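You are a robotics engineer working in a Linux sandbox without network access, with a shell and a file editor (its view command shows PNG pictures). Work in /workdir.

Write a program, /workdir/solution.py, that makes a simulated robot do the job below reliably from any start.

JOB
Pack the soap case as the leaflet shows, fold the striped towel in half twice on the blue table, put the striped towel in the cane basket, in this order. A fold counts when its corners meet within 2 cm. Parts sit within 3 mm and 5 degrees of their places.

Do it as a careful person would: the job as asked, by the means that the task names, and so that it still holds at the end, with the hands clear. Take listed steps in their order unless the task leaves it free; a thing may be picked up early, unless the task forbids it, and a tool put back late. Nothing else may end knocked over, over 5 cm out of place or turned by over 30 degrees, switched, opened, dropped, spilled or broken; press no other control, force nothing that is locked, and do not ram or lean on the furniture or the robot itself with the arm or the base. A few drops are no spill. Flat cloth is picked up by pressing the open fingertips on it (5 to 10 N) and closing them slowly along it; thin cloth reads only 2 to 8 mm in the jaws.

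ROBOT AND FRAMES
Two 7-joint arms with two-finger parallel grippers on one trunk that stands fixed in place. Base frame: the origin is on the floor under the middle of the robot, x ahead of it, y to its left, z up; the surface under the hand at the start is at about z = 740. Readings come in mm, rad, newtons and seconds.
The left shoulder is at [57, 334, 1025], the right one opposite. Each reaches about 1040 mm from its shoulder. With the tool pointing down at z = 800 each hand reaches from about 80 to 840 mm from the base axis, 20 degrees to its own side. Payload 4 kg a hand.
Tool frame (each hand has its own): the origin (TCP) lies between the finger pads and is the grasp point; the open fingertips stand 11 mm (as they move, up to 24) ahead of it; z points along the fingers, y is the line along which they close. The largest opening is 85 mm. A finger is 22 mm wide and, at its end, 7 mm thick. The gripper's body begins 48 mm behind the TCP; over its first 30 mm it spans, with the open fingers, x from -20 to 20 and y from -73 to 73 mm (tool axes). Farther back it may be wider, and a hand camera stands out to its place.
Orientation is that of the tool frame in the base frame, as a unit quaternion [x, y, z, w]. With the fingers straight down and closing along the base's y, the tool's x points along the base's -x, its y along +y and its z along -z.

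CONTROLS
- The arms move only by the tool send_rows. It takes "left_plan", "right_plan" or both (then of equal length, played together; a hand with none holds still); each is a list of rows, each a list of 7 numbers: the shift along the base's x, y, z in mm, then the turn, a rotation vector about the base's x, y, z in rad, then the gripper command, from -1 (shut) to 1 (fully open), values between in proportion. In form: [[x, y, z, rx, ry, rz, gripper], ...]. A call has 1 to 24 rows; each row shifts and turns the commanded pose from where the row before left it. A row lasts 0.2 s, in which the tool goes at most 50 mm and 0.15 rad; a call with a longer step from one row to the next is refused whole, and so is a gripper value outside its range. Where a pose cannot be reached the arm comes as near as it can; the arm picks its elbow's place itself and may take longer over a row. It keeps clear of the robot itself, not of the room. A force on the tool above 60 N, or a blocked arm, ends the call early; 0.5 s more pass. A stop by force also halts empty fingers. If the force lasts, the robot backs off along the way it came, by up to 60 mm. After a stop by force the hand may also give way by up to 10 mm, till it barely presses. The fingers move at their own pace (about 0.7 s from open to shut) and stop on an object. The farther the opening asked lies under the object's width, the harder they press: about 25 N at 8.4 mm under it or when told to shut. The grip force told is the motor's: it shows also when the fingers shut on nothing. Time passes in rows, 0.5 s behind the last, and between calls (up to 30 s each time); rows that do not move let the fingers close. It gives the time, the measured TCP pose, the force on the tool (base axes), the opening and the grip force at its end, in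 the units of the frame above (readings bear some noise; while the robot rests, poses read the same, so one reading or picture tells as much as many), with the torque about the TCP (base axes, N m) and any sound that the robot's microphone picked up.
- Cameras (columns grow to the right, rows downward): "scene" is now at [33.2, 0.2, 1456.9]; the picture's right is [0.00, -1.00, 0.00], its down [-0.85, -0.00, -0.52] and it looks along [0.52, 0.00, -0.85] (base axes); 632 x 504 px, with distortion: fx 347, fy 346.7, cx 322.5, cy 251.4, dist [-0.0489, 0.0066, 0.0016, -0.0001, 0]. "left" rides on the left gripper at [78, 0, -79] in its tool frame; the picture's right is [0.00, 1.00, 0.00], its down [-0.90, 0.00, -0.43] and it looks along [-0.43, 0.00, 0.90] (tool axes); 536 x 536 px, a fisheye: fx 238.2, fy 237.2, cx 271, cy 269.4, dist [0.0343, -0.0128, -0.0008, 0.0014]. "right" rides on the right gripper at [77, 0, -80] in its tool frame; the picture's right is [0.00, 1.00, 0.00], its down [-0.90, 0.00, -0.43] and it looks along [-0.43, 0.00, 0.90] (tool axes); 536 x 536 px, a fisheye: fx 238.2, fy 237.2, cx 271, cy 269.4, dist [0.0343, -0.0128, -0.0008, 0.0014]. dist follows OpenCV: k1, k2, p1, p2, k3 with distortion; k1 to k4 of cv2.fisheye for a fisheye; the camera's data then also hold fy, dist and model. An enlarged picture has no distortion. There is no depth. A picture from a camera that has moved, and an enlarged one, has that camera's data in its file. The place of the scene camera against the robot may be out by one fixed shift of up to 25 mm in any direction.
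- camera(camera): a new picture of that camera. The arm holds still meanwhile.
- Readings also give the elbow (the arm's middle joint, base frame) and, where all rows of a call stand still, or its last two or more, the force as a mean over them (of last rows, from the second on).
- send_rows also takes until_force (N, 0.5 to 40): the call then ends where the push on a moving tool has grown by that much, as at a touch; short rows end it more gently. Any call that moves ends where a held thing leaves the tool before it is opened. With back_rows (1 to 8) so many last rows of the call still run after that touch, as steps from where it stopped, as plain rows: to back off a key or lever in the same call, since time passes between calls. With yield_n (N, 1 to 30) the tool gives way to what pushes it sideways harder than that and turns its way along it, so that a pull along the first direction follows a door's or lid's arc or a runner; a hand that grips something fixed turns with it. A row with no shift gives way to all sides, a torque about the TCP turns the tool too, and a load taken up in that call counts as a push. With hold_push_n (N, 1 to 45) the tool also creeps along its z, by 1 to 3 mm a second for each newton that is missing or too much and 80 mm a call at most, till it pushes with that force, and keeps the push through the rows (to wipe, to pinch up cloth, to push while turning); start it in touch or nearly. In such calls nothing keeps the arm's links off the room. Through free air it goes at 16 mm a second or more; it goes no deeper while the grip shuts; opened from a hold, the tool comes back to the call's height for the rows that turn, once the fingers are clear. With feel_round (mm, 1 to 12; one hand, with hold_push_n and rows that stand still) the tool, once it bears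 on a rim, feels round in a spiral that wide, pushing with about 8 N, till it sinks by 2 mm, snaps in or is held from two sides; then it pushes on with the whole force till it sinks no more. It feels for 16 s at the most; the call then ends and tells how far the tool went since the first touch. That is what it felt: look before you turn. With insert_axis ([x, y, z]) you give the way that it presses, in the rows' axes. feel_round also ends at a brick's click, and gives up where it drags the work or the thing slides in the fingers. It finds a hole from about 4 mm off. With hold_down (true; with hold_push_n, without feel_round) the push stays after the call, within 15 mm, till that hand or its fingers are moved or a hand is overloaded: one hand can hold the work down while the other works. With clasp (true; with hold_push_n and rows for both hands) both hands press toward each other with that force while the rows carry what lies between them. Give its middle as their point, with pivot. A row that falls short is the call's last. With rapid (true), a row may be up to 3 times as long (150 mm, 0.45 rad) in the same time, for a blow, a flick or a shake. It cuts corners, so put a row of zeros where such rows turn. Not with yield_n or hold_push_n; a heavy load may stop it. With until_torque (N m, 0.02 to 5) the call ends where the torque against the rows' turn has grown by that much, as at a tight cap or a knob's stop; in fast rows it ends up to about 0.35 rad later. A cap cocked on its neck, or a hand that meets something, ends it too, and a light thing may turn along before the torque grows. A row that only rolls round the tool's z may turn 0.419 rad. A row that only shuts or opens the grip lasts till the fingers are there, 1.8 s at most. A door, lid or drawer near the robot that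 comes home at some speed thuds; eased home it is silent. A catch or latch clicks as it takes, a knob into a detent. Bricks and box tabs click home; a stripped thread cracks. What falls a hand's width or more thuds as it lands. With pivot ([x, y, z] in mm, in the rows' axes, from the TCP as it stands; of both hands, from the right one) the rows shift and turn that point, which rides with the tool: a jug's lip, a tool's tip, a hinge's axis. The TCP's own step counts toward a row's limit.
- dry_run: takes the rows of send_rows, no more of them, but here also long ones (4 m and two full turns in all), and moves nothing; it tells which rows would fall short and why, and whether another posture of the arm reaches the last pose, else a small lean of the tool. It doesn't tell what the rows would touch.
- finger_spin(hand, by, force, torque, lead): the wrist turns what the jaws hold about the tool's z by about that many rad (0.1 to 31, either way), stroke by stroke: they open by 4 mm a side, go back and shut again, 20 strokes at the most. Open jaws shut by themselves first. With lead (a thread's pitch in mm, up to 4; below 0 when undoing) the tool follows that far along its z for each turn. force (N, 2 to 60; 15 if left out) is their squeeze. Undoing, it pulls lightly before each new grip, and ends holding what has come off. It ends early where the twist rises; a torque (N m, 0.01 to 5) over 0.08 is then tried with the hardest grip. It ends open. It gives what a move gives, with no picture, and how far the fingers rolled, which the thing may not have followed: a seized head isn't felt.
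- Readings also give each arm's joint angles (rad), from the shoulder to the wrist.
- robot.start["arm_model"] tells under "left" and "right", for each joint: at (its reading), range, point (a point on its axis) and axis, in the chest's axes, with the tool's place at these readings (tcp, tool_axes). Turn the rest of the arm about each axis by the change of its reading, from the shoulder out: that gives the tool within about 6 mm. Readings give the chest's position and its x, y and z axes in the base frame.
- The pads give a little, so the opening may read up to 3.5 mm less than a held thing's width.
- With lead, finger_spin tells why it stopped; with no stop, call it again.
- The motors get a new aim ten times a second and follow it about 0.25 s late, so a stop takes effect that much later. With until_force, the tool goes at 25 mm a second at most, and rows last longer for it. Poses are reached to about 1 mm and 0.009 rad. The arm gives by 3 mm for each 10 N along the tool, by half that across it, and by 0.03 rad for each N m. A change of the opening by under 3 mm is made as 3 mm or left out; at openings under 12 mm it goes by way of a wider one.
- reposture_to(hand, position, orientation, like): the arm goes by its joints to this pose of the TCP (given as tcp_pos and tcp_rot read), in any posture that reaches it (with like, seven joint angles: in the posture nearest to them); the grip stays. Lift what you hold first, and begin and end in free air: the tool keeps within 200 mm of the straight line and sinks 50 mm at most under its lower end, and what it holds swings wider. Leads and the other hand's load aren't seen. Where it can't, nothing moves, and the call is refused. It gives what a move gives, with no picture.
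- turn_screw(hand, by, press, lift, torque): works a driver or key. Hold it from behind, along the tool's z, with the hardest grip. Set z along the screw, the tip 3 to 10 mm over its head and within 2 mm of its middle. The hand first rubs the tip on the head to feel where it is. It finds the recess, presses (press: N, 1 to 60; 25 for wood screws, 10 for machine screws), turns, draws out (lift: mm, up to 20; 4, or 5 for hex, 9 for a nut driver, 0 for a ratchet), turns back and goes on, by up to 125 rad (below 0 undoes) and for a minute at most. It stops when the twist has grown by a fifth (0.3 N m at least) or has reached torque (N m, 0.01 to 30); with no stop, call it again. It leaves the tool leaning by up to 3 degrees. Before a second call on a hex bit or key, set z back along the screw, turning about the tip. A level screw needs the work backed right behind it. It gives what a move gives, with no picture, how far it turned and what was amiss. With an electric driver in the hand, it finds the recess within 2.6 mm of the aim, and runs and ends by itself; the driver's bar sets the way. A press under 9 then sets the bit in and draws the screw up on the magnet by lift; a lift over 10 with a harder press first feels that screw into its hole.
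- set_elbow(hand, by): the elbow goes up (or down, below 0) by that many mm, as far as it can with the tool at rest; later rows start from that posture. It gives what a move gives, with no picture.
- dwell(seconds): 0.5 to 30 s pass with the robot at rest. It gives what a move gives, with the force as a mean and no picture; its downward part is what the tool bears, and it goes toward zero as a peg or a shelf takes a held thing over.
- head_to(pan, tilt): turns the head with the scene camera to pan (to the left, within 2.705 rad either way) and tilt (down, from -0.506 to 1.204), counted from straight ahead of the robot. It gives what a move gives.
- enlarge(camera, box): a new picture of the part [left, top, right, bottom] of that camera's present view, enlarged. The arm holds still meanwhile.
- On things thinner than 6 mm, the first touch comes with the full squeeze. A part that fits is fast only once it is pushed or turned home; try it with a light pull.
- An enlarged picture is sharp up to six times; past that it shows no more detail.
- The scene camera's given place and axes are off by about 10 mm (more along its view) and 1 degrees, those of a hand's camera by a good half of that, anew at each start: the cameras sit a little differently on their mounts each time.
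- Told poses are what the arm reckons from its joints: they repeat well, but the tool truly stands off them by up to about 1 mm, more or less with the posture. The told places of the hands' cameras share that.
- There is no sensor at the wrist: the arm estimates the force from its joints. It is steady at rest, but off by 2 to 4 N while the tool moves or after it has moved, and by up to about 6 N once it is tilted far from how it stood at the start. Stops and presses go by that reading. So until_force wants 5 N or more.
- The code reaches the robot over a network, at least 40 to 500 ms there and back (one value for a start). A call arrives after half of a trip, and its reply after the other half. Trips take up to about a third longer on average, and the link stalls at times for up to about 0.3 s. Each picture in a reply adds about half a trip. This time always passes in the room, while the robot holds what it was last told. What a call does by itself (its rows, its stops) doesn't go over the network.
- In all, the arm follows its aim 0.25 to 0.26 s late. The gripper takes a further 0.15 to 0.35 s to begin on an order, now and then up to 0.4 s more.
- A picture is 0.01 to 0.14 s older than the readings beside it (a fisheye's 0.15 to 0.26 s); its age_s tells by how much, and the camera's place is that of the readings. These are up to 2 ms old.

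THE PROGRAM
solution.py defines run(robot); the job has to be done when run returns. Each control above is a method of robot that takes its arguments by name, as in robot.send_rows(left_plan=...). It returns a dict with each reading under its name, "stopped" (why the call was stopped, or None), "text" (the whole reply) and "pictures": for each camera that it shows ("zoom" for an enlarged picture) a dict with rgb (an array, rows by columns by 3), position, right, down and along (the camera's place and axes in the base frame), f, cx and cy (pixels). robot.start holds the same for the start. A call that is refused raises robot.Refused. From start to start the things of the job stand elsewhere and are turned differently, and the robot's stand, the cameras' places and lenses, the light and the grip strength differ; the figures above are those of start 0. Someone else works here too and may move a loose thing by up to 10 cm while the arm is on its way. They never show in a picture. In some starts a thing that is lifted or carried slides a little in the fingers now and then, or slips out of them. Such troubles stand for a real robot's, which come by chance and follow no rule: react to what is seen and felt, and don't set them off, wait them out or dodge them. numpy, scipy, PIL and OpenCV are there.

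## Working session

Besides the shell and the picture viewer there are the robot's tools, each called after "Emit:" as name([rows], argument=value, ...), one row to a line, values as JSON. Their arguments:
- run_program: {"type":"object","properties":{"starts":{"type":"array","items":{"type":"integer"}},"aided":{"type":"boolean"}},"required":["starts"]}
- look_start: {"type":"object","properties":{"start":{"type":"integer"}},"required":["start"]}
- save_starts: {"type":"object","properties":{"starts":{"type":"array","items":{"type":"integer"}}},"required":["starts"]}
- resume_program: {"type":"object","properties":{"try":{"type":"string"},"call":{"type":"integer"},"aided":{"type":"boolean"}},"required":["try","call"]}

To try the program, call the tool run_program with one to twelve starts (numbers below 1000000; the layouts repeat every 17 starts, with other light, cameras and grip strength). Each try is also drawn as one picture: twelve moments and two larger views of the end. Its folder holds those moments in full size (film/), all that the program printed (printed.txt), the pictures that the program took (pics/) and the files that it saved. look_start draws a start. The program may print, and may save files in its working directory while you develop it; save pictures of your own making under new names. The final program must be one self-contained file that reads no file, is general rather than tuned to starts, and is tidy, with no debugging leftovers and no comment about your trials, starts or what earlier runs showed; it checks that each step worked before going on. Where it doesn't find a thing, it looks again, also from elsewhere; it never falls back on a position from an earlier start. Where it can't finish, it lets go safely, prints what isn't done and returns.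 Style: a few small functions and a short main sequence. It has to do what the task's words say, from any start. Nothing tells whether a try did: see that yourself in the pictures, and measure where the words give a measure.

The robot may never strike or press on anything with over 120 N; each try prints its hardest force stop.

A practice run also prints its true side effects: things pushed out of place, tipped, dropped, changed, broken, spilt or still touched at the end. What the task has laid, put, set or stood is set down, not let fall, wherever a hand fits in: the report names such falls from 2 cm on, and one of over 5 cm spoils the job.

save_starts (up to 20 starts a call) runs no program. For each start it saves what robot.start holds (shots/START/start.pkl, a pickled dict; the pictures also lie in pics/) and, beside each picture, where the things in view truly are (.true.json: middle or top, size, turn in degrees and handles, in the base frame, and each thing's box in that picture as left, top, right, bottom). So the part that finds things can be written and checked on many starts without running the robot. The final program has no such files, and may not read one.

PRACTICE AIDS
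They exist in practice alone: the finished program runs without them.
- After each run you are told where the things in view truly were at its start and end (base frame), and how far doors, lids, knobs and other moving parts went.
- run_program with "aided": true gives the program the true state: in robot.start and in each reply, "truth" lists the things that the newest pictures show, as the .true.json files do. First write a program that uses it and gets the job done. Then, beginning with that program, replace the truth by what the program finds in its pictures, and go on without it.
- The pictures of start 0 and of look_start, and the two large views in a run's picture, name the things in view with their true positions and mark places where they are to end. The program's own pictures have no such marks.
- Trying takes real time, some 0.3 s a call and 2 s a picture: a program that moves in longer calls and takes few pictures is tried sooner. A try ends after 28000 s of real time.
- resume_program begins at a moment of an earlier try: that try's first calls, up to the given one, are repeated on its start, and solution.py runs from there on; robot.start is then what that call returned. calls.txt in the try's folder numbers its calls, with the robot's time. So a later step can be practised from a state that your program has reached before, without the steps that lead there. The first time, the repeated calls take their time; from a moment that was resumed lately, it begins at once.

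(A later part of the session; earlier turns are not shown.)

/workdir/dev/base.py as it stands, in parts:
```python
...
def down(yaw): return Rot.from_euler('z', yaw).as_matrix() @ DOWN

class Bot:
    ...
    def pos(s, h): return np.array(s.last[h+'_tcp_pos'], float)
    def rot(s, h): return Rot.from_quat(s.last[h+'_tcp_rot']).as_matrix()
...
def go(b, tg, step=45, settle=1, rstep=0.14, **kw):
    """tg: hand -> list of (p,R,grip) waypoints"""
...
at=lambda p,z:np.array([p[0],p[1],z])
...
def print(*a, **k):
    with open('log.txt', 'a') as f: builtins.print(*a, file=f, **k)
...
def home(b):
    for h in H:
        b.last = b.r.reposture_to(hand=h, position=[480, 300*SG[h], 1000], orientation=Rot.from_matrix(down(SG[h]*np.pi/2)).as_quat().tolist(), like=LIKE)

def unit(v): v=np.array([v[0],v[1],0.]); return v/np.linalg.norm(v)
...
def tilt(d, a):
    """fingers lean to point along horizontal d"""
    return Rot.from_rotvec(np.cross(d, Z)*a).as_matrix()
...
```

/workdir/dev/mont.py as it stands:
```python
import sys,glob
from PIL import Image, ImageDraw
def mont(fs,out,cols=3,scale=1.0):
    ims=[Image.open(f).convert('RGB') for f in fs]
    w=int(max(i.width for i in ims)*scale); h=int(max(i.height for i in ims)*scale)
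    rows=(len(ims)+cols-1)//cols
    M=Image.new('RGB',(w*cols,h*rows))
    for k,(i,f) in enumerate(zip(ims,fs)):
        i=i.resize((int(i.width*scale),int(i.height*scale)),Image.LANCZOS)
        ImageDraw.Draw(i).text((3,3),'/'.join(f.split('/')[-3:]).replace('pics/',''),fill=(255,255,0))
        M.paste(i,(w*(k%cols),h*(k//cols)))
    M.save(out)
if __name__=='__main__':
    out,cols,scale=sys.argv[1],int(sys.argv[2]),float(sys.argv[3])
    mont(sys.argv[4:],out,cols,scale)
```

View /workdir/my/a.png

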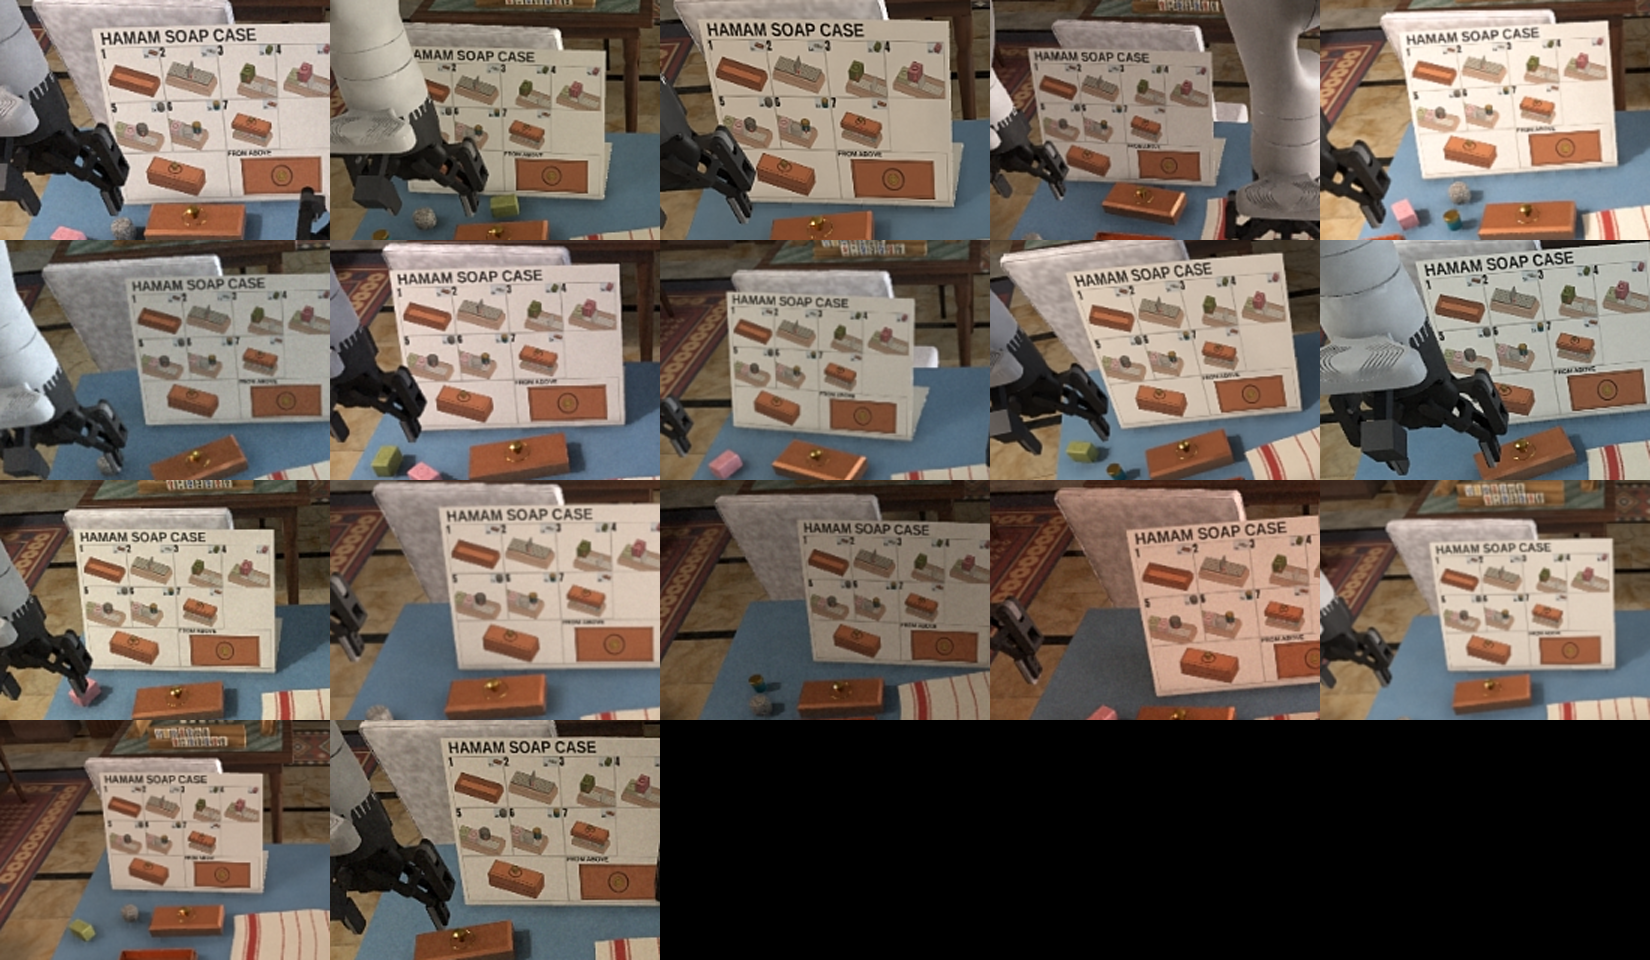

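View /workdir/my/m.png

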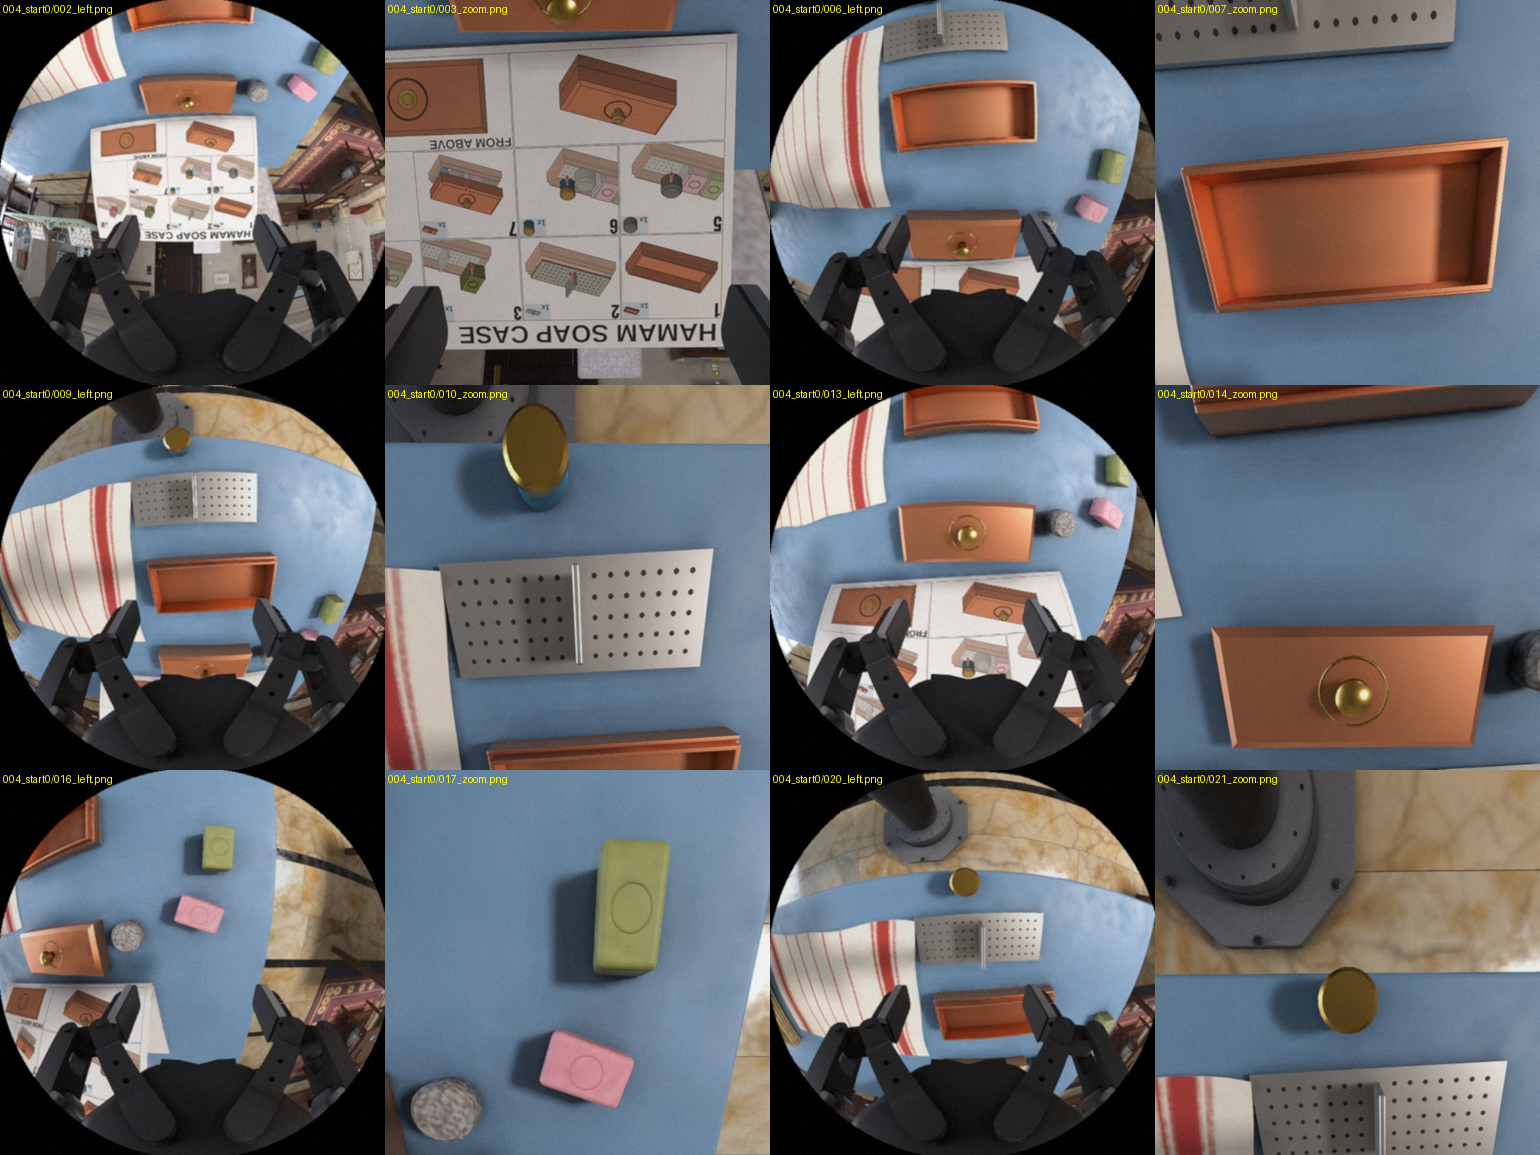

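```bash
cd /workdir
python3 - <<'E'
import pickle,json,numpy as np
s=pickle.load(open('shots/3/start.pkl','rb'))
print(s.keys()); print(s['arm_model']['left']['range'])
print({k:v for k,v in s['pictures']['left'].items() if k!='rgb'})
for n in range(17):
    for c in ('scene','left'):
        for t in json.load(open(f'shots/{n}/pics/000_{c}.true.json'))['things']:
            if t['name']=='leaflet' and c=='scene': print(n,t)
print({json.load(open(f'shots/{n}/pics/000_scene.true.json'))['things'][0]['centre'][2] for n in range(17)})
print([round(pickle.load(open(f'shots/{n}/start.pkl','rb'))['chest position'][2]) for n in range(17)])
print([np.round(pickle.load(open(f'shots/{n}/start.pkl','rb'))['left_tcp_pos']).astype(int).tolist() for n in range(17)])
print([np.round(pickle.load(open(f'shots/{n}/start.pkl','rb'))['right_tcp_pos']).astype(int).tolist() for n in range(17)])
E
cat runs/004_start0/pics/007_zoom.json; cat runs/004_start0/pics/006_left.json
```

```text
dict_keys(['stopped', 'text', 'time', 'left_tcp_pos', 'left_tcp_rot', 'left_contact_force', 'left_torque', 'left_opening', 'left_grip_force', 'left_joint angles', 'left_elbow', 'right_tcp_pos', 'right_tcp_rot', 'right_contact_force', 'right_torque', 'right_opening', 'right_grip_force', 'right_joint angles', 'right_elbow', 'chest position', 'chest axes', 'head pan, tilt', 'pictures', 'arm_model'])
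[[-3.05433, 3.05433], [-2.19911, 2.19911], [-3.05433, 3.05433], [0.03491, 2.53073], [-3.05433, 3.05433], [-2.04204, 2.04204], [-3.05433, 3.05433]]
{'position': array([ 463. ,  420.7, 1062. ]), 'right': array([ 3.e-04,  1.e+00, -1.e-04]), 'down': array([ 9.027e-01, -2.000e-04,  4.303e-01]), 'along': array([ 4.303e-01, -1.000e-04, -9.027e-01]), 'f': 238.2, 'cx': 271.0, 'cy': 269.4, 'fy': 237.2, 'dist': array([ 0.0343, -0.0128, -0.0008,  0.0014]), 'model': 'fisheye', 'age_s': 0.183}
3 {'name': 'leaflet', 'centre': [922.0, 396.0, 873.0], 'size': [420.0, 193.0, 265.0], 'yaw': -91.0, 'tilt': 0, 'foot_top_z': [740.0, 1005.0], 'box': [148, 105, 281, 200]}
6 {'name': 'leaflet', 'centre': [920.0, 291.0, 873.0], 'size': [420.0, 193.0, 265.0], 'yaw': -87.0, 'tilt': 0, 'foot_top_z': [740.0, 1005.0], 'box': [144, 119, 303, 230]}
7 {'name': 'leaflet', 'centre': [939.0, 376.0, 873.0], 'size': [420.0, 193.0, 265.0], 'yaw': -97.0, 'tilt': 0, 'foot_top_z': [740.0, 1005.0], 'box': [153, 158, 288, 259]}
10 {'name': 'leaflet', 'centre': [913.0, 255.0, 873.0], 'size': [420.0, 193.0, 265.0], 'yaw': -95.0, 'tilt': 0, 'foot_top_z': [740.0, 1005.0], 'box': [159, 153, 300, 251]}
{756.0}
[1025, 1025, 1025, 1025, 1025, 1025, 1025, 1025, 1025, 1025, 1025, 1025, 1025, 1025, 1025, 1025, 1025]
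[[464, 283, 1056], [480, 254, 1062], [502, 285, 1042], [540, 421, 982], [437, 324, 1073], [479, 258, 1017], [540, 362, 1006], [552, 511, 984], [479, 258, 1034], [422, 182, 1082], [519, 351, 1009], [496, 383, 1074], [335, 714, 994], [471, 414, 1078], [545, 410, 1010], [329, 718, 999], [459, 290, 1062]]
[[373, -44, 1057], [435, -149, 1087], [518, -164, 1008], [377, -7, 1048], [531, -112, 988], [503, -207, 1003], [453, -81, 1029], [456, -62, 1019], [422, -182, 1076], [433, -155, 1080], [518, -162, 1000], [442, -127, 1078], [520, -159, 1024], [375, -22, 1003], [523, -146, 1025], [527, -134, 1024], [454, -66, 1054]]
{"position": [551.2, 253.7, 959.6], "right": [0.0054, 1.0, -0.0022], "down": [0.9043, -0.004, 0.4268], "along": [0.4268, -0.0043, -0.9044], "f": 438.3, "cx": 267.8, "cy": 547.7, "age_s": 0.217}{"position": [551.2, 253.6, 959.6], "right": [0.0054, 1.0, -0.0023], "down": [0.9045, -0.004, 0.4264], "along": [0.4264, -0.0044, -0.9045], "f": 238.2, "cx": 271.0, "cy": 269.4, "fy": 237.2, "dist": [0.0343, -0.0128, -0.0008, 0.0014], "model": "fisheye", "age_s": 0.224}
```

```bash
cd /workdir; cat > dev/d1.py <<'E'
import pickle
CAM=np.array([78.,0,-79])
def lean_for(p,R,lim=712):
    sh=np.array([57,334,1025.]); d=unit(p-sh)
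    for a in np.arange(0,.6,.02):
        Q=tilt(d,a)@R
        if np.linalg.norm(p-310*Q[:,2]-sh)<lim: break
    return Q
def main(robot):
    b=Bot(robot); D=[]
    def snap(tag,cam='left'):
        r=robot.camera(camera=cam); D.append(dict(tag=tag,pic=r['pictures'][cam],truth=r.get('truth'),pos=b.pos('left'),rot=b.rot('left'),q=b.last['left_joint angles'])); return r
    def over(tag,P,yaw,h=190):
        R=down(np.radians(yaw)); p=at(P,740+h)-R@CAM
        if p[0]>740: p[0]=740
        R=lean_for(p,R); w=Rot.from_matrix(R@b.rot('left').T).as_rotvec()
        go(b,{'left':[(p,R,1)]},settle=2); print(tag,(b.pos('left')-p).round(1),b.last['left_joint angles'][6]); return snap(tag)
    home(b); go(b,{'left':[([580,420,1060],None,1)],'right':[([400,-450,1050],None,1)]},settle=2)
    T={t['name']:t for t in robot.start['truth']}
    T.update({t['name']:t for t in snap('overview')['truth']}); snap('scene','scene')
    S=np.array(T['soap strainer']['centre'])
    over('cal0',S+[40,-30,0],100,200); over('cal1',S+[-10,50,0],170,230); over('cal2',S,255,170); over('soap strainer',S,180,170)
    over('copper soap case',T['copper soap case']['centre'],180); over('case90',T['copper soap case']['centre'],90)
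    for n in ('copper case lid','laurel soap','rose soap','pumice stone','henna pot'): over(n,T[n]['centre'],90,180)
    pickle.dump(D,open('data.pkl','wb'))
E
cat dev/base.py dev/d1.py > solution.py
```

```text
(no output)
```

Emit:
run_program(starts=[680,681,683,684,685,687,688,691,692,694,695,696], aided=true)

```text
start 680: the program ran to its end; ended at 42 s after 27 calls; force stops 0; side effects: none; picture: runs/034_start680/film.png
truly, at the start (base frame, mm): copper soap case middle [551.0, 253.0, 756.0], turned -86.0 degrees; soap strainer middle [434.0, 226.0, 761.0], turned -87.0 degrees; laurel soap middle [609.0, 496.0, 757.0], turned 88.0 degrees; rose soap middle [688.0, 474.0, 757.0], turned 161.0 degrees; pumice stone middle [716.0, 380.0, 757.0], turned -65.0 degrees; henna pot middle [366.0, 207.0, 757.0], turned 81.0 degrees; copper case lid middle [733.0, 247.0, 769.0], turned -90.0 degrees; striped towel middle [547.0, -65.0, 741.0], its own corners [[410.0, 145.0, 748.0], [401.0, -255.0, 741.0], [678.0, -270.0, 741.0], [686.0, 131.0, 741.0]], 100% lying open; blue table top [700.0, -20.0, 740.0], turned -90.0 degrees; hamam basket top [604.0, -418.0, 745.0], turned -89.0 degrees
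truly, at the end (base frame, mm): copper soap case middle [551.0, 253.0, 756.0], turned -86.0 degrees; soap strainer middle [434.0, 226.0, 761.0], turned -87.0 degrees; rose soap middle [688.0, 474.0, 757.0], turned 161.0 degrees; pumice stone middle [716.0, 380.0, 757.0], turned -65.0 degrees; henna pot middle [366.0, 207.0, 757.0], turned 81.0 degrees; copper case lid middle [733.0, 247.0, 769.0], turned -90.0 degrees; striped towel middle [547.0, -65.0, 741.0], its own corners [[410.0, 145.0, 748.0], [401.0, -255.0, 741.0], [678.0, -270.0, 741.0], [686.0, 131.0, 741.0]], 100% lying open; blue table top [700.0, -20.0, 740.0], turned -90.0 degrees; hamam basket top [604.0, -418.0, 745.0], turned -89.0 degrees; cane basket middle [604.0, -418.0, 760.0], turned -89.0 degrees

start 681: the program ran to its end; ended at 42 s after 27 calls; force stops 0; side effects: none; picture: runs/034_start681/film.png
truly, at the start (base frame, mm): copper soap case middle [564.0, 272.0, 756.0], turned -94.0 degrees; soap strainer middle [435.0, 306.0, 761.0], turned -103.0 degrees; laurel soap middle [773.0, 286.0, 757.0], turned 14.0 degrees; rose soap middle [566.0, 430.0, 757.0], turned -101.0 degrees; pumice stone middle [734.0, 439.0, 757.0], turned 49.0 degrees; henna pot middle [675.0, 502.0, 757.0], turned -1.0 degrees; copper case lid middle [678.0, 273.0, 769.0], turned -85.0 degrees; striped towel middle [596.0, -67.0, 741.0], its own corners [[427.0, 121.0, 741.0], [480.0, -277.0, 741.0], [756.0, -250.0, 741.0], [703.0, 147.0, 741.0]], 100% lying open; blue table top [700.0, -20.0, 740.0], turned -90.0 degrees; hamam basket top [542.0, -418.0, 745.0], turned -85.0 degrees; cane basket middle [542.0, -418.0, 760.0], turned -85.0 degrees
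truly, at the end (base frame, mm): copper soap case middle [564.0, 272.0, 756.0], turned -94.0 degrees; soap strainer middle [435.0, 306.0, 761.0], turned -103.0 degrees; laurel soap middle [773.0, 286.0, 757.0], turned 14.0 degrees; rose soap middle [566.0, 430.0, 757.0], turned -101.0 degrees; pumice stone middle [734.0, 439.0, 757.0], turned 49.0 degrees; henna pot middle [675.0, 502.0, 757.0], turned -1.0 degrees; copper case lid middle [678.0, 273.0, 769.0], turned -85.0 degrees; striped towel middle [596.0, -67.0, 741.0], its own corners [[427.0, 121.0, 741.0], [480.0, -277.0, 741.0], [756.0, -250.0, 741.0], [703.0, 147.0, 741.0]], 100% lying open; blue table top [700.0, -20.0, 740.0], turned -90.0 degrees; hamam basket top [542.0, -418.0, 745.0], turned -85.0 degrees; cane basket middle [542.0, -418.0, 760.0], turned -85.0 degrees; leaflet middle [914.0, 294.0, 873.0], turned -92.0 degrees

start 683: the program ran to its end; ended at 43 s after 27 calls; force stops 0; side effects: none; picture: runs/034_start683/film.png
truly, at the start (base frame, mm): copper soap case middle [598.0, 331.0, 756.0], turned -93.0 degrees; soap strainer middle [463.0, 303.0, 761.0], turned 115.0 degrees; laurel soap middle [531.0, 466.0, 757.0], turned -72.0 degrees; rose soap middle [514.0, 555.0, 757.0], turned -40.0 degrees; pumice stone middle [610.0, 552.0, 757.0], turned 90.0 degrees; henna pot middle [444.0, 484.0, 757.0], turned 111.0 degrees; copper case lid middle [746.0, 337.0, 769.0], turned -100.0 degrees; striped towel middle [653.0, -6.0, 741.0], its own corners [[502.0, 197.0, 741.0], [518.0, -204.0, 741.0], [796.0, -203.0, 741.0], [779.0, 197.0, 741.0]], 100% lying open; blue table top [750.0, 30.0, 740.0], turned -90.0 degrees; hamam basket top [573.0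, -345.0, 745.0], turned -84.0 degrees
truly, at the end (base frame, mm): copper soap case middle [598.0, 331.0, 756.0], turned -93.0 degrees; soap strainer middle [463.0, 303.0, 761.0], turned 115.0 degrees; laurel soap middle [531.0, 466.0, 757.0], turned -72.0 degrees; rose soap middle [514.0, 555.0, 757.0], turned -40.0 degrees; pumice stone middle [610.0, 552.0, 757.0], turned 90.0 degrees; henna pot middle [444.0, 484.0, 757.0], turned 111.0 degrees; copper case lid middle [746.0, 337.0, 769.0], turned -100.0 degrees; striped towel middle [653.0, -6.0, 741.0], its own corners [[502.0, 197.0, 741.0], [518.0, -204.0, 741.0], [796.0, -203.0, 741.0], [779.0, 197.0, 741.0]], 100% lying open; blue table top [750.0, 30.0, 740.0], turned -90.0 degrees; hamam basket top [573.0, -345.0, 745.0], turned -84.0 degrees; cane basket middle [573.0, -345.0, 760.0], turned -84.0 degrees

start 684: the program ran to its end; ended at 42 s after 27 calls; force stops 0; side effects: none; picture: runs/034_start684/film.png
truly, at the start (base frame, mm): copper soap case middle [604.0, 452.0, 756.0], turned -171.0 degrees; soap strainer middle [535.0, 155.0, 761.0], turned 7.0 degrees; laurel soap middle [531.0, 298.0, 757.0], turned -133.0 degrees; rose soap middle [756.0, 441.0, 757.0], turned 122.0 degrees; pumice stone middle [808.0, 344.0, 757.0], turned -121.0 degrees; henna pot middle [732.0, 341.0, 757.0], turned 23.0 degrees; copper case lid middle [719.0, 194.0, 769.0], turned 88.0 degrees; striped towel middle [620.0, -111.0, 741.0], its own corners [[466.0, 90.0, 741.0], [488.0, -311.0, 741.0], [765.0, -306.0, 741.0], [743.0, 95.0, 741.0]], 100% lying open; blue table top [750.0, -70.0, 740.0], turned -90.0 degrees; hamam basket top [683.0, -460.0, 745.0], turned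 -87.0 degrees
truly, at the end (base frame, mm): copper soap case middle [604.0, 452.0, 756.0], turned -171.0 degrees; soap strainer middle [562.0, 205.0, 761.0], turned 6.0 degrees; laurel soap middle [531.0, 298.0, 757.0], turned -133.0 degrees; rose soap middle [756.0, 441.0, 757.0], turned 122.0 degrees; pumice stone middle [808.0, 344.0, 757.0], turned -121.0 degrees; henna pot middle [732.0, 341.0, 757.0], turned 23.0 degrees; copper case lid middle [719.0, 194.0, 769.0], turned 88.0 degrees; striped towel middle [620.0, -111.0, 741.0], its own corners [[466.0, 90.0, 741.0], [488.0, -311.0, 741.0], [765.0, -306.0, 741.0], [743.0, 95.0, 741.0]], 100% lying open; blue table top [750.0, -70.0, 740.0], turned -90.0 degrees; hamam basket top [683.0, -460.0, 745.0], turned -87.0 degrees; leaflet middle [976.0, 232.0, 873.0], turned -89.0 degrees; cane basket middle [683.0, -460.0, 760.0], turned -87.0 degrees

start 685: the program ran to its end; ended at 48 s after 27 calls; force stops 0; side effects: none; picture: runs/034_start685/film.png
truly, at the start (base frame, mm): copper soap case middle [550.0, 194.0, 756.0], turned 87.0 degrees; soap strainer middle [416.0, 240.0, 761.0], turned -97.0 degrees; laurel soap middle [443.0, 425.0, 757.0], turned -107.0 degrees; rose soap middle [628.0, 340.0, 757.0], turned -164.0 degrees; pumice stone middle [716.0, 350.0, 757.0], turned -43.0 degrees; henna pot middle [512.0, 373.0, 757.0], turned 172.0 degrees; copper case lid middle [685.0, 169.0, 769.0], turned -70.0 degrees; striped towel middle [536.0, -146.0, 741.0], its own corners [[374.0, 48.0, 741.0], [412.0, -351.0, 741.0], [689.0, -335.0, 741.0], [649.0, 63.0, 741.0]], 100% lying open; blue table top [700.0, -120.0, 740.0], turned -90.0 degrees; hamam basket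 top [624.0, -521.0, 745.0], turned -67.0 degrees
truly, at the end (base frame, mm): copper soap case middle [550.0, 194.0, 756.0], turned 87.0 degrees; soap strainer middle [416.0, 240.0, 761.0], turned -97.0 degrees; laurel soap middle [443.0, 425.0, 757.0], turned -107.0 degrees; rose soap middle [628.0, 340.0, 757.0], turned -164.0 degrees; pumice stone middle [716.0, 350.0, 757.0], turned -43.0 degrees; henna pot middle [512.0, 373.0, 757.0], turned 172.0 degrees; copper case lid middle [685.0, 169.0, 769.0], turned -70.0 degrees; striped towel middle [536.0, -146.0, 741.0], its own corners [[374.0, 48.0, 741.0], [412.0, -351.0, 741.0], [689.0, -335.0, 741.0], [649.0, 63.0, 741.0]], 100% lying open; blue table top [700.0, -120.0, 740.0], turned -90.0 degrees; hamam basket top [624.0, -521.0, 745.0], turned -67.0 degrees; cane basket middle [624.0, -521.0, 760.0], turned -67.0 degrees

start 687: the program ran to its end; ended at 44 s after 27 calls; force stops 0; side effects: none; picture: runs/034_start687/film.png
truly, at the start (base frame, mm): copper soap case middle [597.0, 360.0, 756.0], turned -86.0 degrees; soap strainer middle [479.0, 360.0, 761.0], turned -109.0 degrees; laurel soap middle [562.0, 544.0, 757.0], turned 179.0 degrees; rose soap middle [734.0, 557.0, 757.0], turned 60.0 degrees; pumice stone middle [445.0, 528.0, 757.0], turned 8.0 degrees; henna pot middle [625.0, 554.0, 757.0], turned -151.0 degrees; copper case lid middle [732.0, 356.0, 769.0], turned -109.0 degrees; striped towel middle [600.0, 1.0, 741.0], its own corners [[441.0, 198.0, 741.0], [473.0, -202.0, 741.0], [750.0, -190.0, 741.0], [718.0, 209.0, 741.0]], 100% lying open; blue table top [750.0, 30.0, 740.0], turned -90.0 degrees; hamam basket top [680.0, -337.0,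 745.0], turned -94.0 degrees; leaflet middle [939.0, 376.0, 873.0], turned -97.0 degrees
truly, at the end (base frame, mm): copper soap case middle [597.0, 360.0, 756.0], turned -86.0 degrees; soap strainer middle [479.0, 360.0, 761.0], turned -109.0 degrees; laurel soap middle [562.0, 544.0, 757.0], turned 179.0 degrees; rose soap middle [734.0, 557.0, 757.0], turned 60.0 degrees; pumice stone middle [445.0, 528.0, 757.0], turned 8.0 degrees; henna pot middle [687.0, 532.0, 757.0], turned -151.0 degrees; copper case lid middle [732.0, 356.0, 769.0], turned -109.0 degrees; striped towel middle [600.0, 1.0, 741.0], its own corners [[441.0, 198.0, 741.0], [473.0, -202.0, 741.0], [750.0, -190.0, 741.0], [718.0, 209.0, 741.0]], 100% lying open; blue table top [750.0, 30.0, 740.0], turned -90.0 degrees; hamam basket top [680.0, -337.0, 745.0], turned -94.0 degrees; leaflet middle [939.0, 376.0, 873.0], turned -97.0 degrees; cane basket middle [680.0, -337.0, 760.0], turned -94.0 degrees

start 688: the program ran to its end; ended at 37 s after 27 calls; force stops 0; side effects: none; picture: runs/034_start688/film.png
truly, at the start (base frame, mm): copper soap case middle [539.0, 154.0, 756.0], turned -87.0 degrees; soap strainer middle [435.0, 165.0, 761.0], turned -97.0 degrees; laurel soap middle [749.0, 412.0, 757.0], turned -21.0 degrees; rose soap middle [604.0, 386.0, 757.0], turned 101.0 degrees; pumice stone middle [540.0, 321.0, 757.0], turned -22.0 degrees; henna pot middle [666.0, 335.0, 757.0], turned 7.0 degrees; copper case lid middle [674.0, 178.0, 769.0], turned -83.0 degrees; striped towel middle [560.0, -150.0, 741.0], its own corners [[393.0, 40.0, 741.0], [441.0, -358.0, 741.0], [718.0, -335.0, 741.0], [669.0, 63.0, 741.0]], 100% lying open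; blue table top [700.0, -120.0, 740.0], turned -90.0 degrees; hamam basket top [581.0, -533.0, 745.0], turned -73.0 degrees; leaflet middle [882.0, 113.0, 873.0], turned -97.0 degrees
truly, at the end (base frame, mm): copper soap case middle [539.0, 154.0, 756.0], turned -87.0 degrees; soap strainer middle [435.0, 165.0, 761.0], turned -97.0 degrees; laurel soap middle [749.0, 412.0, 757.0], turned -21.0 degrees; rose soap middle [604.0, 386.0, 757.0], turned 101.0 degrees; pumice stone middle [540.0, 321.0, 757.0], turned -22.0 degrees; henna pot middle [666.0, 335.0, 757.0], turned 7.0 degrees; copper case lid middle [674.0, 178.0, 769.0], turned -83.0 degrees; striped towel middle [560.0, -150.0, 741.0], its own corners [[393.0, 40.0, 741.0], [441.0, -358.0, 741.0], [718.0, -335.0, 741.0], [669.0, 63.0, 741.0]], 100% lying open; blue table top [700.0, -120.0, 740.0], turned -90.0 degrees; hamam basket top [581.0, -533.0, 745.0], turned -73.0 degrees; cane basket middle [581.0, -533.0, 760.0], turned -73.0 degrees; leaflet middle [882.0, 113.0, 873.0], turned -97.0 degrees

start 691: the program ran to its end; ended at 41 s after 27 calls; force stops 0; side effects: none; picture: runs/034_start691/film.png
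truly, at the start (base frame, mm): copper soap case middle [589.0, 248.0, 756.0], turned -75.0 degrees; soap strainer middle [430.0, 254.0, 761.0], turned -122.0 degrees; laurel soap middle [397.0, 443.0, 757.0], turned -2.0 degrees; rose soap middle [580.0, 443.0, 757.0], turned -36.0 degrees; pumice stone middle [678.0, 500.0, 757.0], turned -173.0 degrees; henna pot middle [515.0, 385.0, 757.0], turned -86.0 degrees; copper case lid middle [729.0, 295.0, 769.0], turned 95.0 degrees; striped towel middle [579.0, -69.0, 741.0], its own corners [[418.0, 126.0, 741.0], [455.0, -274.0, 741.0], [731.0, -259.0, 741.0], [693.0, 139.0, 741.0]], 100% lying open; blue table top [700.0, -20.0, 740.0], turned -90.0 degrees; hamam basket top [614.0, -440.0, 745.0], turned -117.0 degrees
truly, at the end (base frame, mm): copper soap case middle [589.0, 248.0, 756.0], turned -75.0 degrees; soap strainer middle [430.0, 254.0, 761.0], turned -122.0 degrees; laurel soap middle [397.0, 443.0, 757.0], turned -2.0 degrees; rose soap middle [580.0, 443.0, 757.0], turned -36.0 degrees; pumice stone middle [678.0, 500.0, 757.0], turned -173.0 degrees; henna pot middle [515.0, 385.0, 757.0], turned -86.0 degrees; copper case lid middle [729.0, 295.0, 769.0], turned 95.0 degrees; striped towel middle [579.0, -69.0, 741.0], its own corners [[418.0, 126.0, 741.0], [455.0, -274.0, 741.0], [731.0, -259.0, 741.0], [693.0, 139.0, 741.0]], 100% lying open; blue table top [700.0, -20.0, 740.0], turned -90.0 degrees; hamam basket top [614.0, -440.0, 745.0], turned -117.0 degrees; cane basket middle [614.0, -440.0, 760.0], turned -117.0 degrees

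start 692: the program ran to its end; ended at 36 s after 27 calls; force stops 0; side effects: none; picture: runs/034_start692/film.png
truly, at the start (base frame, mm): copper soap case middle [562.0, 268.0, 756.0], turned -88.0 degrees; soap strainer middle [438.0, 326.0, 761.0], turned -87.0 degrees; laurel soap middle [561.0, 397.0, 757.0], turned -87.0 degrees; rose soap middle [515.0, 510.0, 757.0], turned -37.0 degrees; pumice stone middle [653.0, 438.0, 757.0], turned -3.0 degrees; henna pot middle [718.0, 460.0, 757.0], turned -87.0 degrees; copper case lid middle [671.0, 265.0, 769.0], turned -89.0 degrees; striped towel middle [604.0, -62.0, 741.0], its own corners [[438.0, 128.0, 741.0], [485.0, -270.0, 741.0], [761.0, -248.0, 741.0], [714.0, 150.0, 741.0]], 100% lying open; blue table top [700.0, -20.0, 740.0], turned -90.0 degrees; hamam basket top [653.0, -433.0, 745.0], turned -103.0 degrees; leaflet middle [875.0, 137.0, 873.0], turned -96.0 degrees
truly, at the end (base frame, mm): copper soap case middle [562.0, 268.0, 756.0], turned -88.0 degrees; soap strainer middle [438.0, 326.0, 761.0], turned -87.0 degrees; laurel soap middle [561.0, 397.0, 757.0], turned -87.0 degrees; rose soap middle [515.0, 510.0, 757.0], turned -37.0 degrees; pumice stone middle [653.0, 438.0, 757.0], turned -3.0 degrees; henna pot middle [718.0, 460.0, 757.0], turned -87.0 degrees; copper case lid middle [671.0, 265.0, 769.0], turned -89.0 degrees; striped towel middle [604.0, -62.0, 741.0], its own corners [[438.0, 128.0, 741.0], [485.0, -270.0, 741.0], [761.0, -248.0, 741.0], [714.0, 150.0, 741.0]], 100% lying open; blue table top [700.0, -20.0, 740.0], turned -90.0 degrees; hamam basket top [653.0, -433.0, 745.0], turned -103.0 degrees; cane basket middle [653.0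, -433.0, 760.0], turned -103.0 degrees; leaflet middle [875.0, 137.0, 873.0], turned -96.0 degrees

start 694: the program ran to its end; ended at 39 s after 27 calls; force stops 0; side effects: none; picture: runs/034_start694/film.png
truly, at the start (base frame, mm): copper soap case middle [592.0, 254.0, 756.0], turned -84.0 degrees; soap strainer middle [454.0, 245.0, 761.0], turned -87.0 degrees; laurel soap middle [557.0, 419.0, 757.0], turned 50.0 degrees; rose soap middle [572.0, 507.0, 757.0], turned -144.0 degrees; pumice stone middle [659.0, 466.0, 757.0], turned 87.0 degrees; henna pot middle [437.0, 390.0, 757.0], turned 78.0 degrees; copper case lid middle [754.0, 284.0, 769.0], turned -83.0 degrees; striped towel middle [599.0, -44.0, 741.0], its own corners [[452.0, 162.0, 741.0], [460.0, -239.0, 741.0], [737.0, -244.0, 741.0], [729.0, 157.0, 741.0]], 100% lying open; blue table top [750.0, -20.0, 740.0], turned -90.0 degrees; hamam basket top [732.0, -415.0, 745.0], turned -101.0 degrees; cane basket middle [732.0, -415.0, 760.0], turned -101.0 degrees
truly, at the end (base frame, mm): copper soap case middle [592.0, 254.0, 756.0], turned -84.0 degrees; soap strainer middle [454.0, 245.0, 761.0], turned -87.0 degrees; laurel soap middle [557.0, 419.0, 757.0], turned 50.0 degrees; rose soap middle [572.0, 507.0, 757.0], turned -144.0 degrees; pumice stone middle [659.0, 466.0, 757.0], turned 87.0 degrees; henna pot middle [437.0, 390.0, 757.0], turned 78.0 degrees; copper case lid middle [754.0, 284.0, 769.0], turned -83.0 degrees; striped towel middle [599.0, -44.0, 741.0], its own corners [[452.0, 162.0, 741.0], [460.0, -239.0, 741.0], [737.0, -244.0, 741.0], [729.0, 157.0, 741.0]], 100% lying open; blue table top [750.0, -20.0, 740.0], turned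 -90.0 degrees; hamam basket top [732.0, -415.0, 745.0], turned -101.0 degrees; cane basket middle [732.0, -415.0, 760.0], turned -101.0 degrees

start 695: the program ran to its end; ended at 58 s after 27 calls; force stops 0; side effects: none; picture: runs/034_start695/film.png
truly, at the start (base frame, mm): copper soap case middle [604.0, 310.0, 756.0], turned -89.0 degrees; soap strainer middle [493.0, 261.0, 761.0], turned -92.0 degrees; laurel soap middle [717.0, 521.0, 757.0], turned 150.0 degrees; rose soap middle [499.0, 386.0, 757.0], turned -113.0 degrees; pumice stone middle [774.0, 414.0, 757.0], turned 88.0 degrees; henna pot middle [572.0, 513.0, 757.0], turned -79.0 degrees; copper case lid middle [748.0, 261.0, 769.0], turned -89.0 degrees; striped towel middle [652.0, -54.0, 741.0], its own corners [[501.0, 149.0, 741.0], [517.0, -252.0, 741.0], [794.0, -252.0, 741.0], [778.0, 149.0, 741.0]], 100% lying open; blue table top [750.0, -20.0, 740.0], turned -90.0 degrees; hamam basket top [651.0, -405.0, 745.0], turned -101.0 degrees
truly, at the end (base frame, mm): copper soap case middle [604.0, 310.0, 756.0], turned -89.0 degrees; soap strainer middle [493.0, 261.0, 761.0], turned -92.0 degrees; laurel soap middle [717.0, 521.0, 757.0], turned 150.0 degrees; rose soap middle [499.0, 386.0, 757.0], turned -113.0 degrees; pumice stone middle [774.0, 414.0, 757.0], turned 88.0 degrees; henna pot middle [572.0, 513.0, 757.0], turned -79.0 degrees; copper case lid middle [748.0, 261.0, 769.0], turned -89.0 degrees; striped towel middle [652.0, -54.0, 741.0], its own corners [[501.0, 149.0, 741.0], [517.0, -252.0, 741.0], [794.0, -252.0, 741.0], [778.0, 149.0, 741.0]], 100% lying open; blue table top [750.0, -20.0, 740.0], turned -90.0 degrees;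 hamam basket top [651.0, -405.0, 745.0], turned -101.0 degrees; cane basket middle [651.0, -405.0, 760.0], turned -101.0 degrees

start 696: the program ran to its end; ended at 39 s after 27 calls; force stops 0; side effects: none; picture: runs/034_start696/film.png
truly, at the start (base frame, mm): copper soap case middle [591.0, 302.0, 756.0], turned -89.0 degrees; soap strainer middle [437.0, 235.0, 761.0], turned 119.0 degrees; laurel soap middle [458.0, 396.0, 757.0], turned 101.0 degrees; rose soap middle [537.0, 437.0, 757.0], turned 122.0 degrees; pumice stone middle [455.0, 482.0, 757.0], turned 86.0 degrees; henna pot middle [618.0, 509.0, 757.0], turned -173.0 degrees; copper case lid middle [708.0, 363.0, 769.0], turned -80.0 degrees; striped towel middle [586.0, -70.0, 741.0], its own corners [[445.0, 139.0, 741.0], [443.0, -262.0, 741.0], [720.0, -274.0, 741.0], [722.0, 127.0, 741.0]], 100% lying open; blue table top [700.0, -20.0, 740.0], turned -90.0 degrees; hamam basket top [576.0, -428.0, 745.0], turned -91.0 degrees
truly, at the end (base frame, mm): copper soap case middle [591.0, 302.0, 756.0], turned -89.0 degrees; soap strainer middle [437.0, 235.0, 761.0], turned 119.0 degrees; laurel soap middle [458.0, 396.0, 757.0], turned 101.0 degrees; rose soap middle [537.0, 437.0, 757.0], turned 122.0 degrees; pumice stone middle [455.0, 482.0, 757.0], turned 86.0 degrees; henna pot middle [618.0, 509.0, 757.0], turned -173.0 degrees; copper case lid middle [708.0, 363.0, 769.0], turned -80.0 degrees; striped towel middle [586.0, -70.0, 741.0], its own corners [[445.0, 139.0, 741.0], [443.0, -262.0, 741.0], [720.0, -274.0, 741.0], [722.0, 127.0, 741.0]], 100% lying open; blue table top [700.0, -20.0, 740.0], turned -90.0 degrees; hamam basket top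 [576.0, -428.0, 745.0], turned -91.0 degrees; cane basket middle [576.0, -428.0, 760.0], turned -91.0 degrees
```

```bash
cd /workdir
ls runs/034_start680 runs/034_start680/pics | tr '\n' ' '; cat runs/034_start684/log.txt; python3 dev/mont.py my/m.png 4 0.8 $(for d in runs/034_*; do ls $d/pics/*_left.png | sed -n 2p; done)
```

```text
runs/034_start680: calls.txt data.pkl film film.png log.txt pics printed.txt solution.py  runs/034_start680/pics: 000_left.json 000_left.png 000_right.json 000_right.png 000_scene.json 000_scene.png 005_left.json 005_left.png 006_scene.json 006_scene.png 008_left.json 008_left.png 011_left.json 011_left.png 013_left.json 013_left.png 016_left.json 016_left.png 018_left.json 018_left.png 021_left.json 021_left.png 023_left.json 023_left.png 026_left.json 026_left.png 028_left.json 028_left.png 030_left.json 030_left.png 033_left.json 033_left.png cal0 [ 0.  -0.5 -0.5] 0.878
cal1 [-0.1  0.2  0.4] -0.171
cal2 [ 0.9  0.7 -0.5] -1.648
soap strainer [-0.4 -0.1  0.6] -0.513
copper soap case [-0.3  0.6  0. ] 0.183
case90 [-0.4 -1.   0.3] 1.621
copper case lid [ 0.4 -0.2 -0.3] 1.292
laurel soap [-0.4  0.   0. ] 1.297
rose soap [ 0.3 -0.5 -0.2] 1.698
pumice stone [-0.8  0.   1.1] 1.55
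henna pot [ 0.8 -0.1 -0.1] 1.538
```

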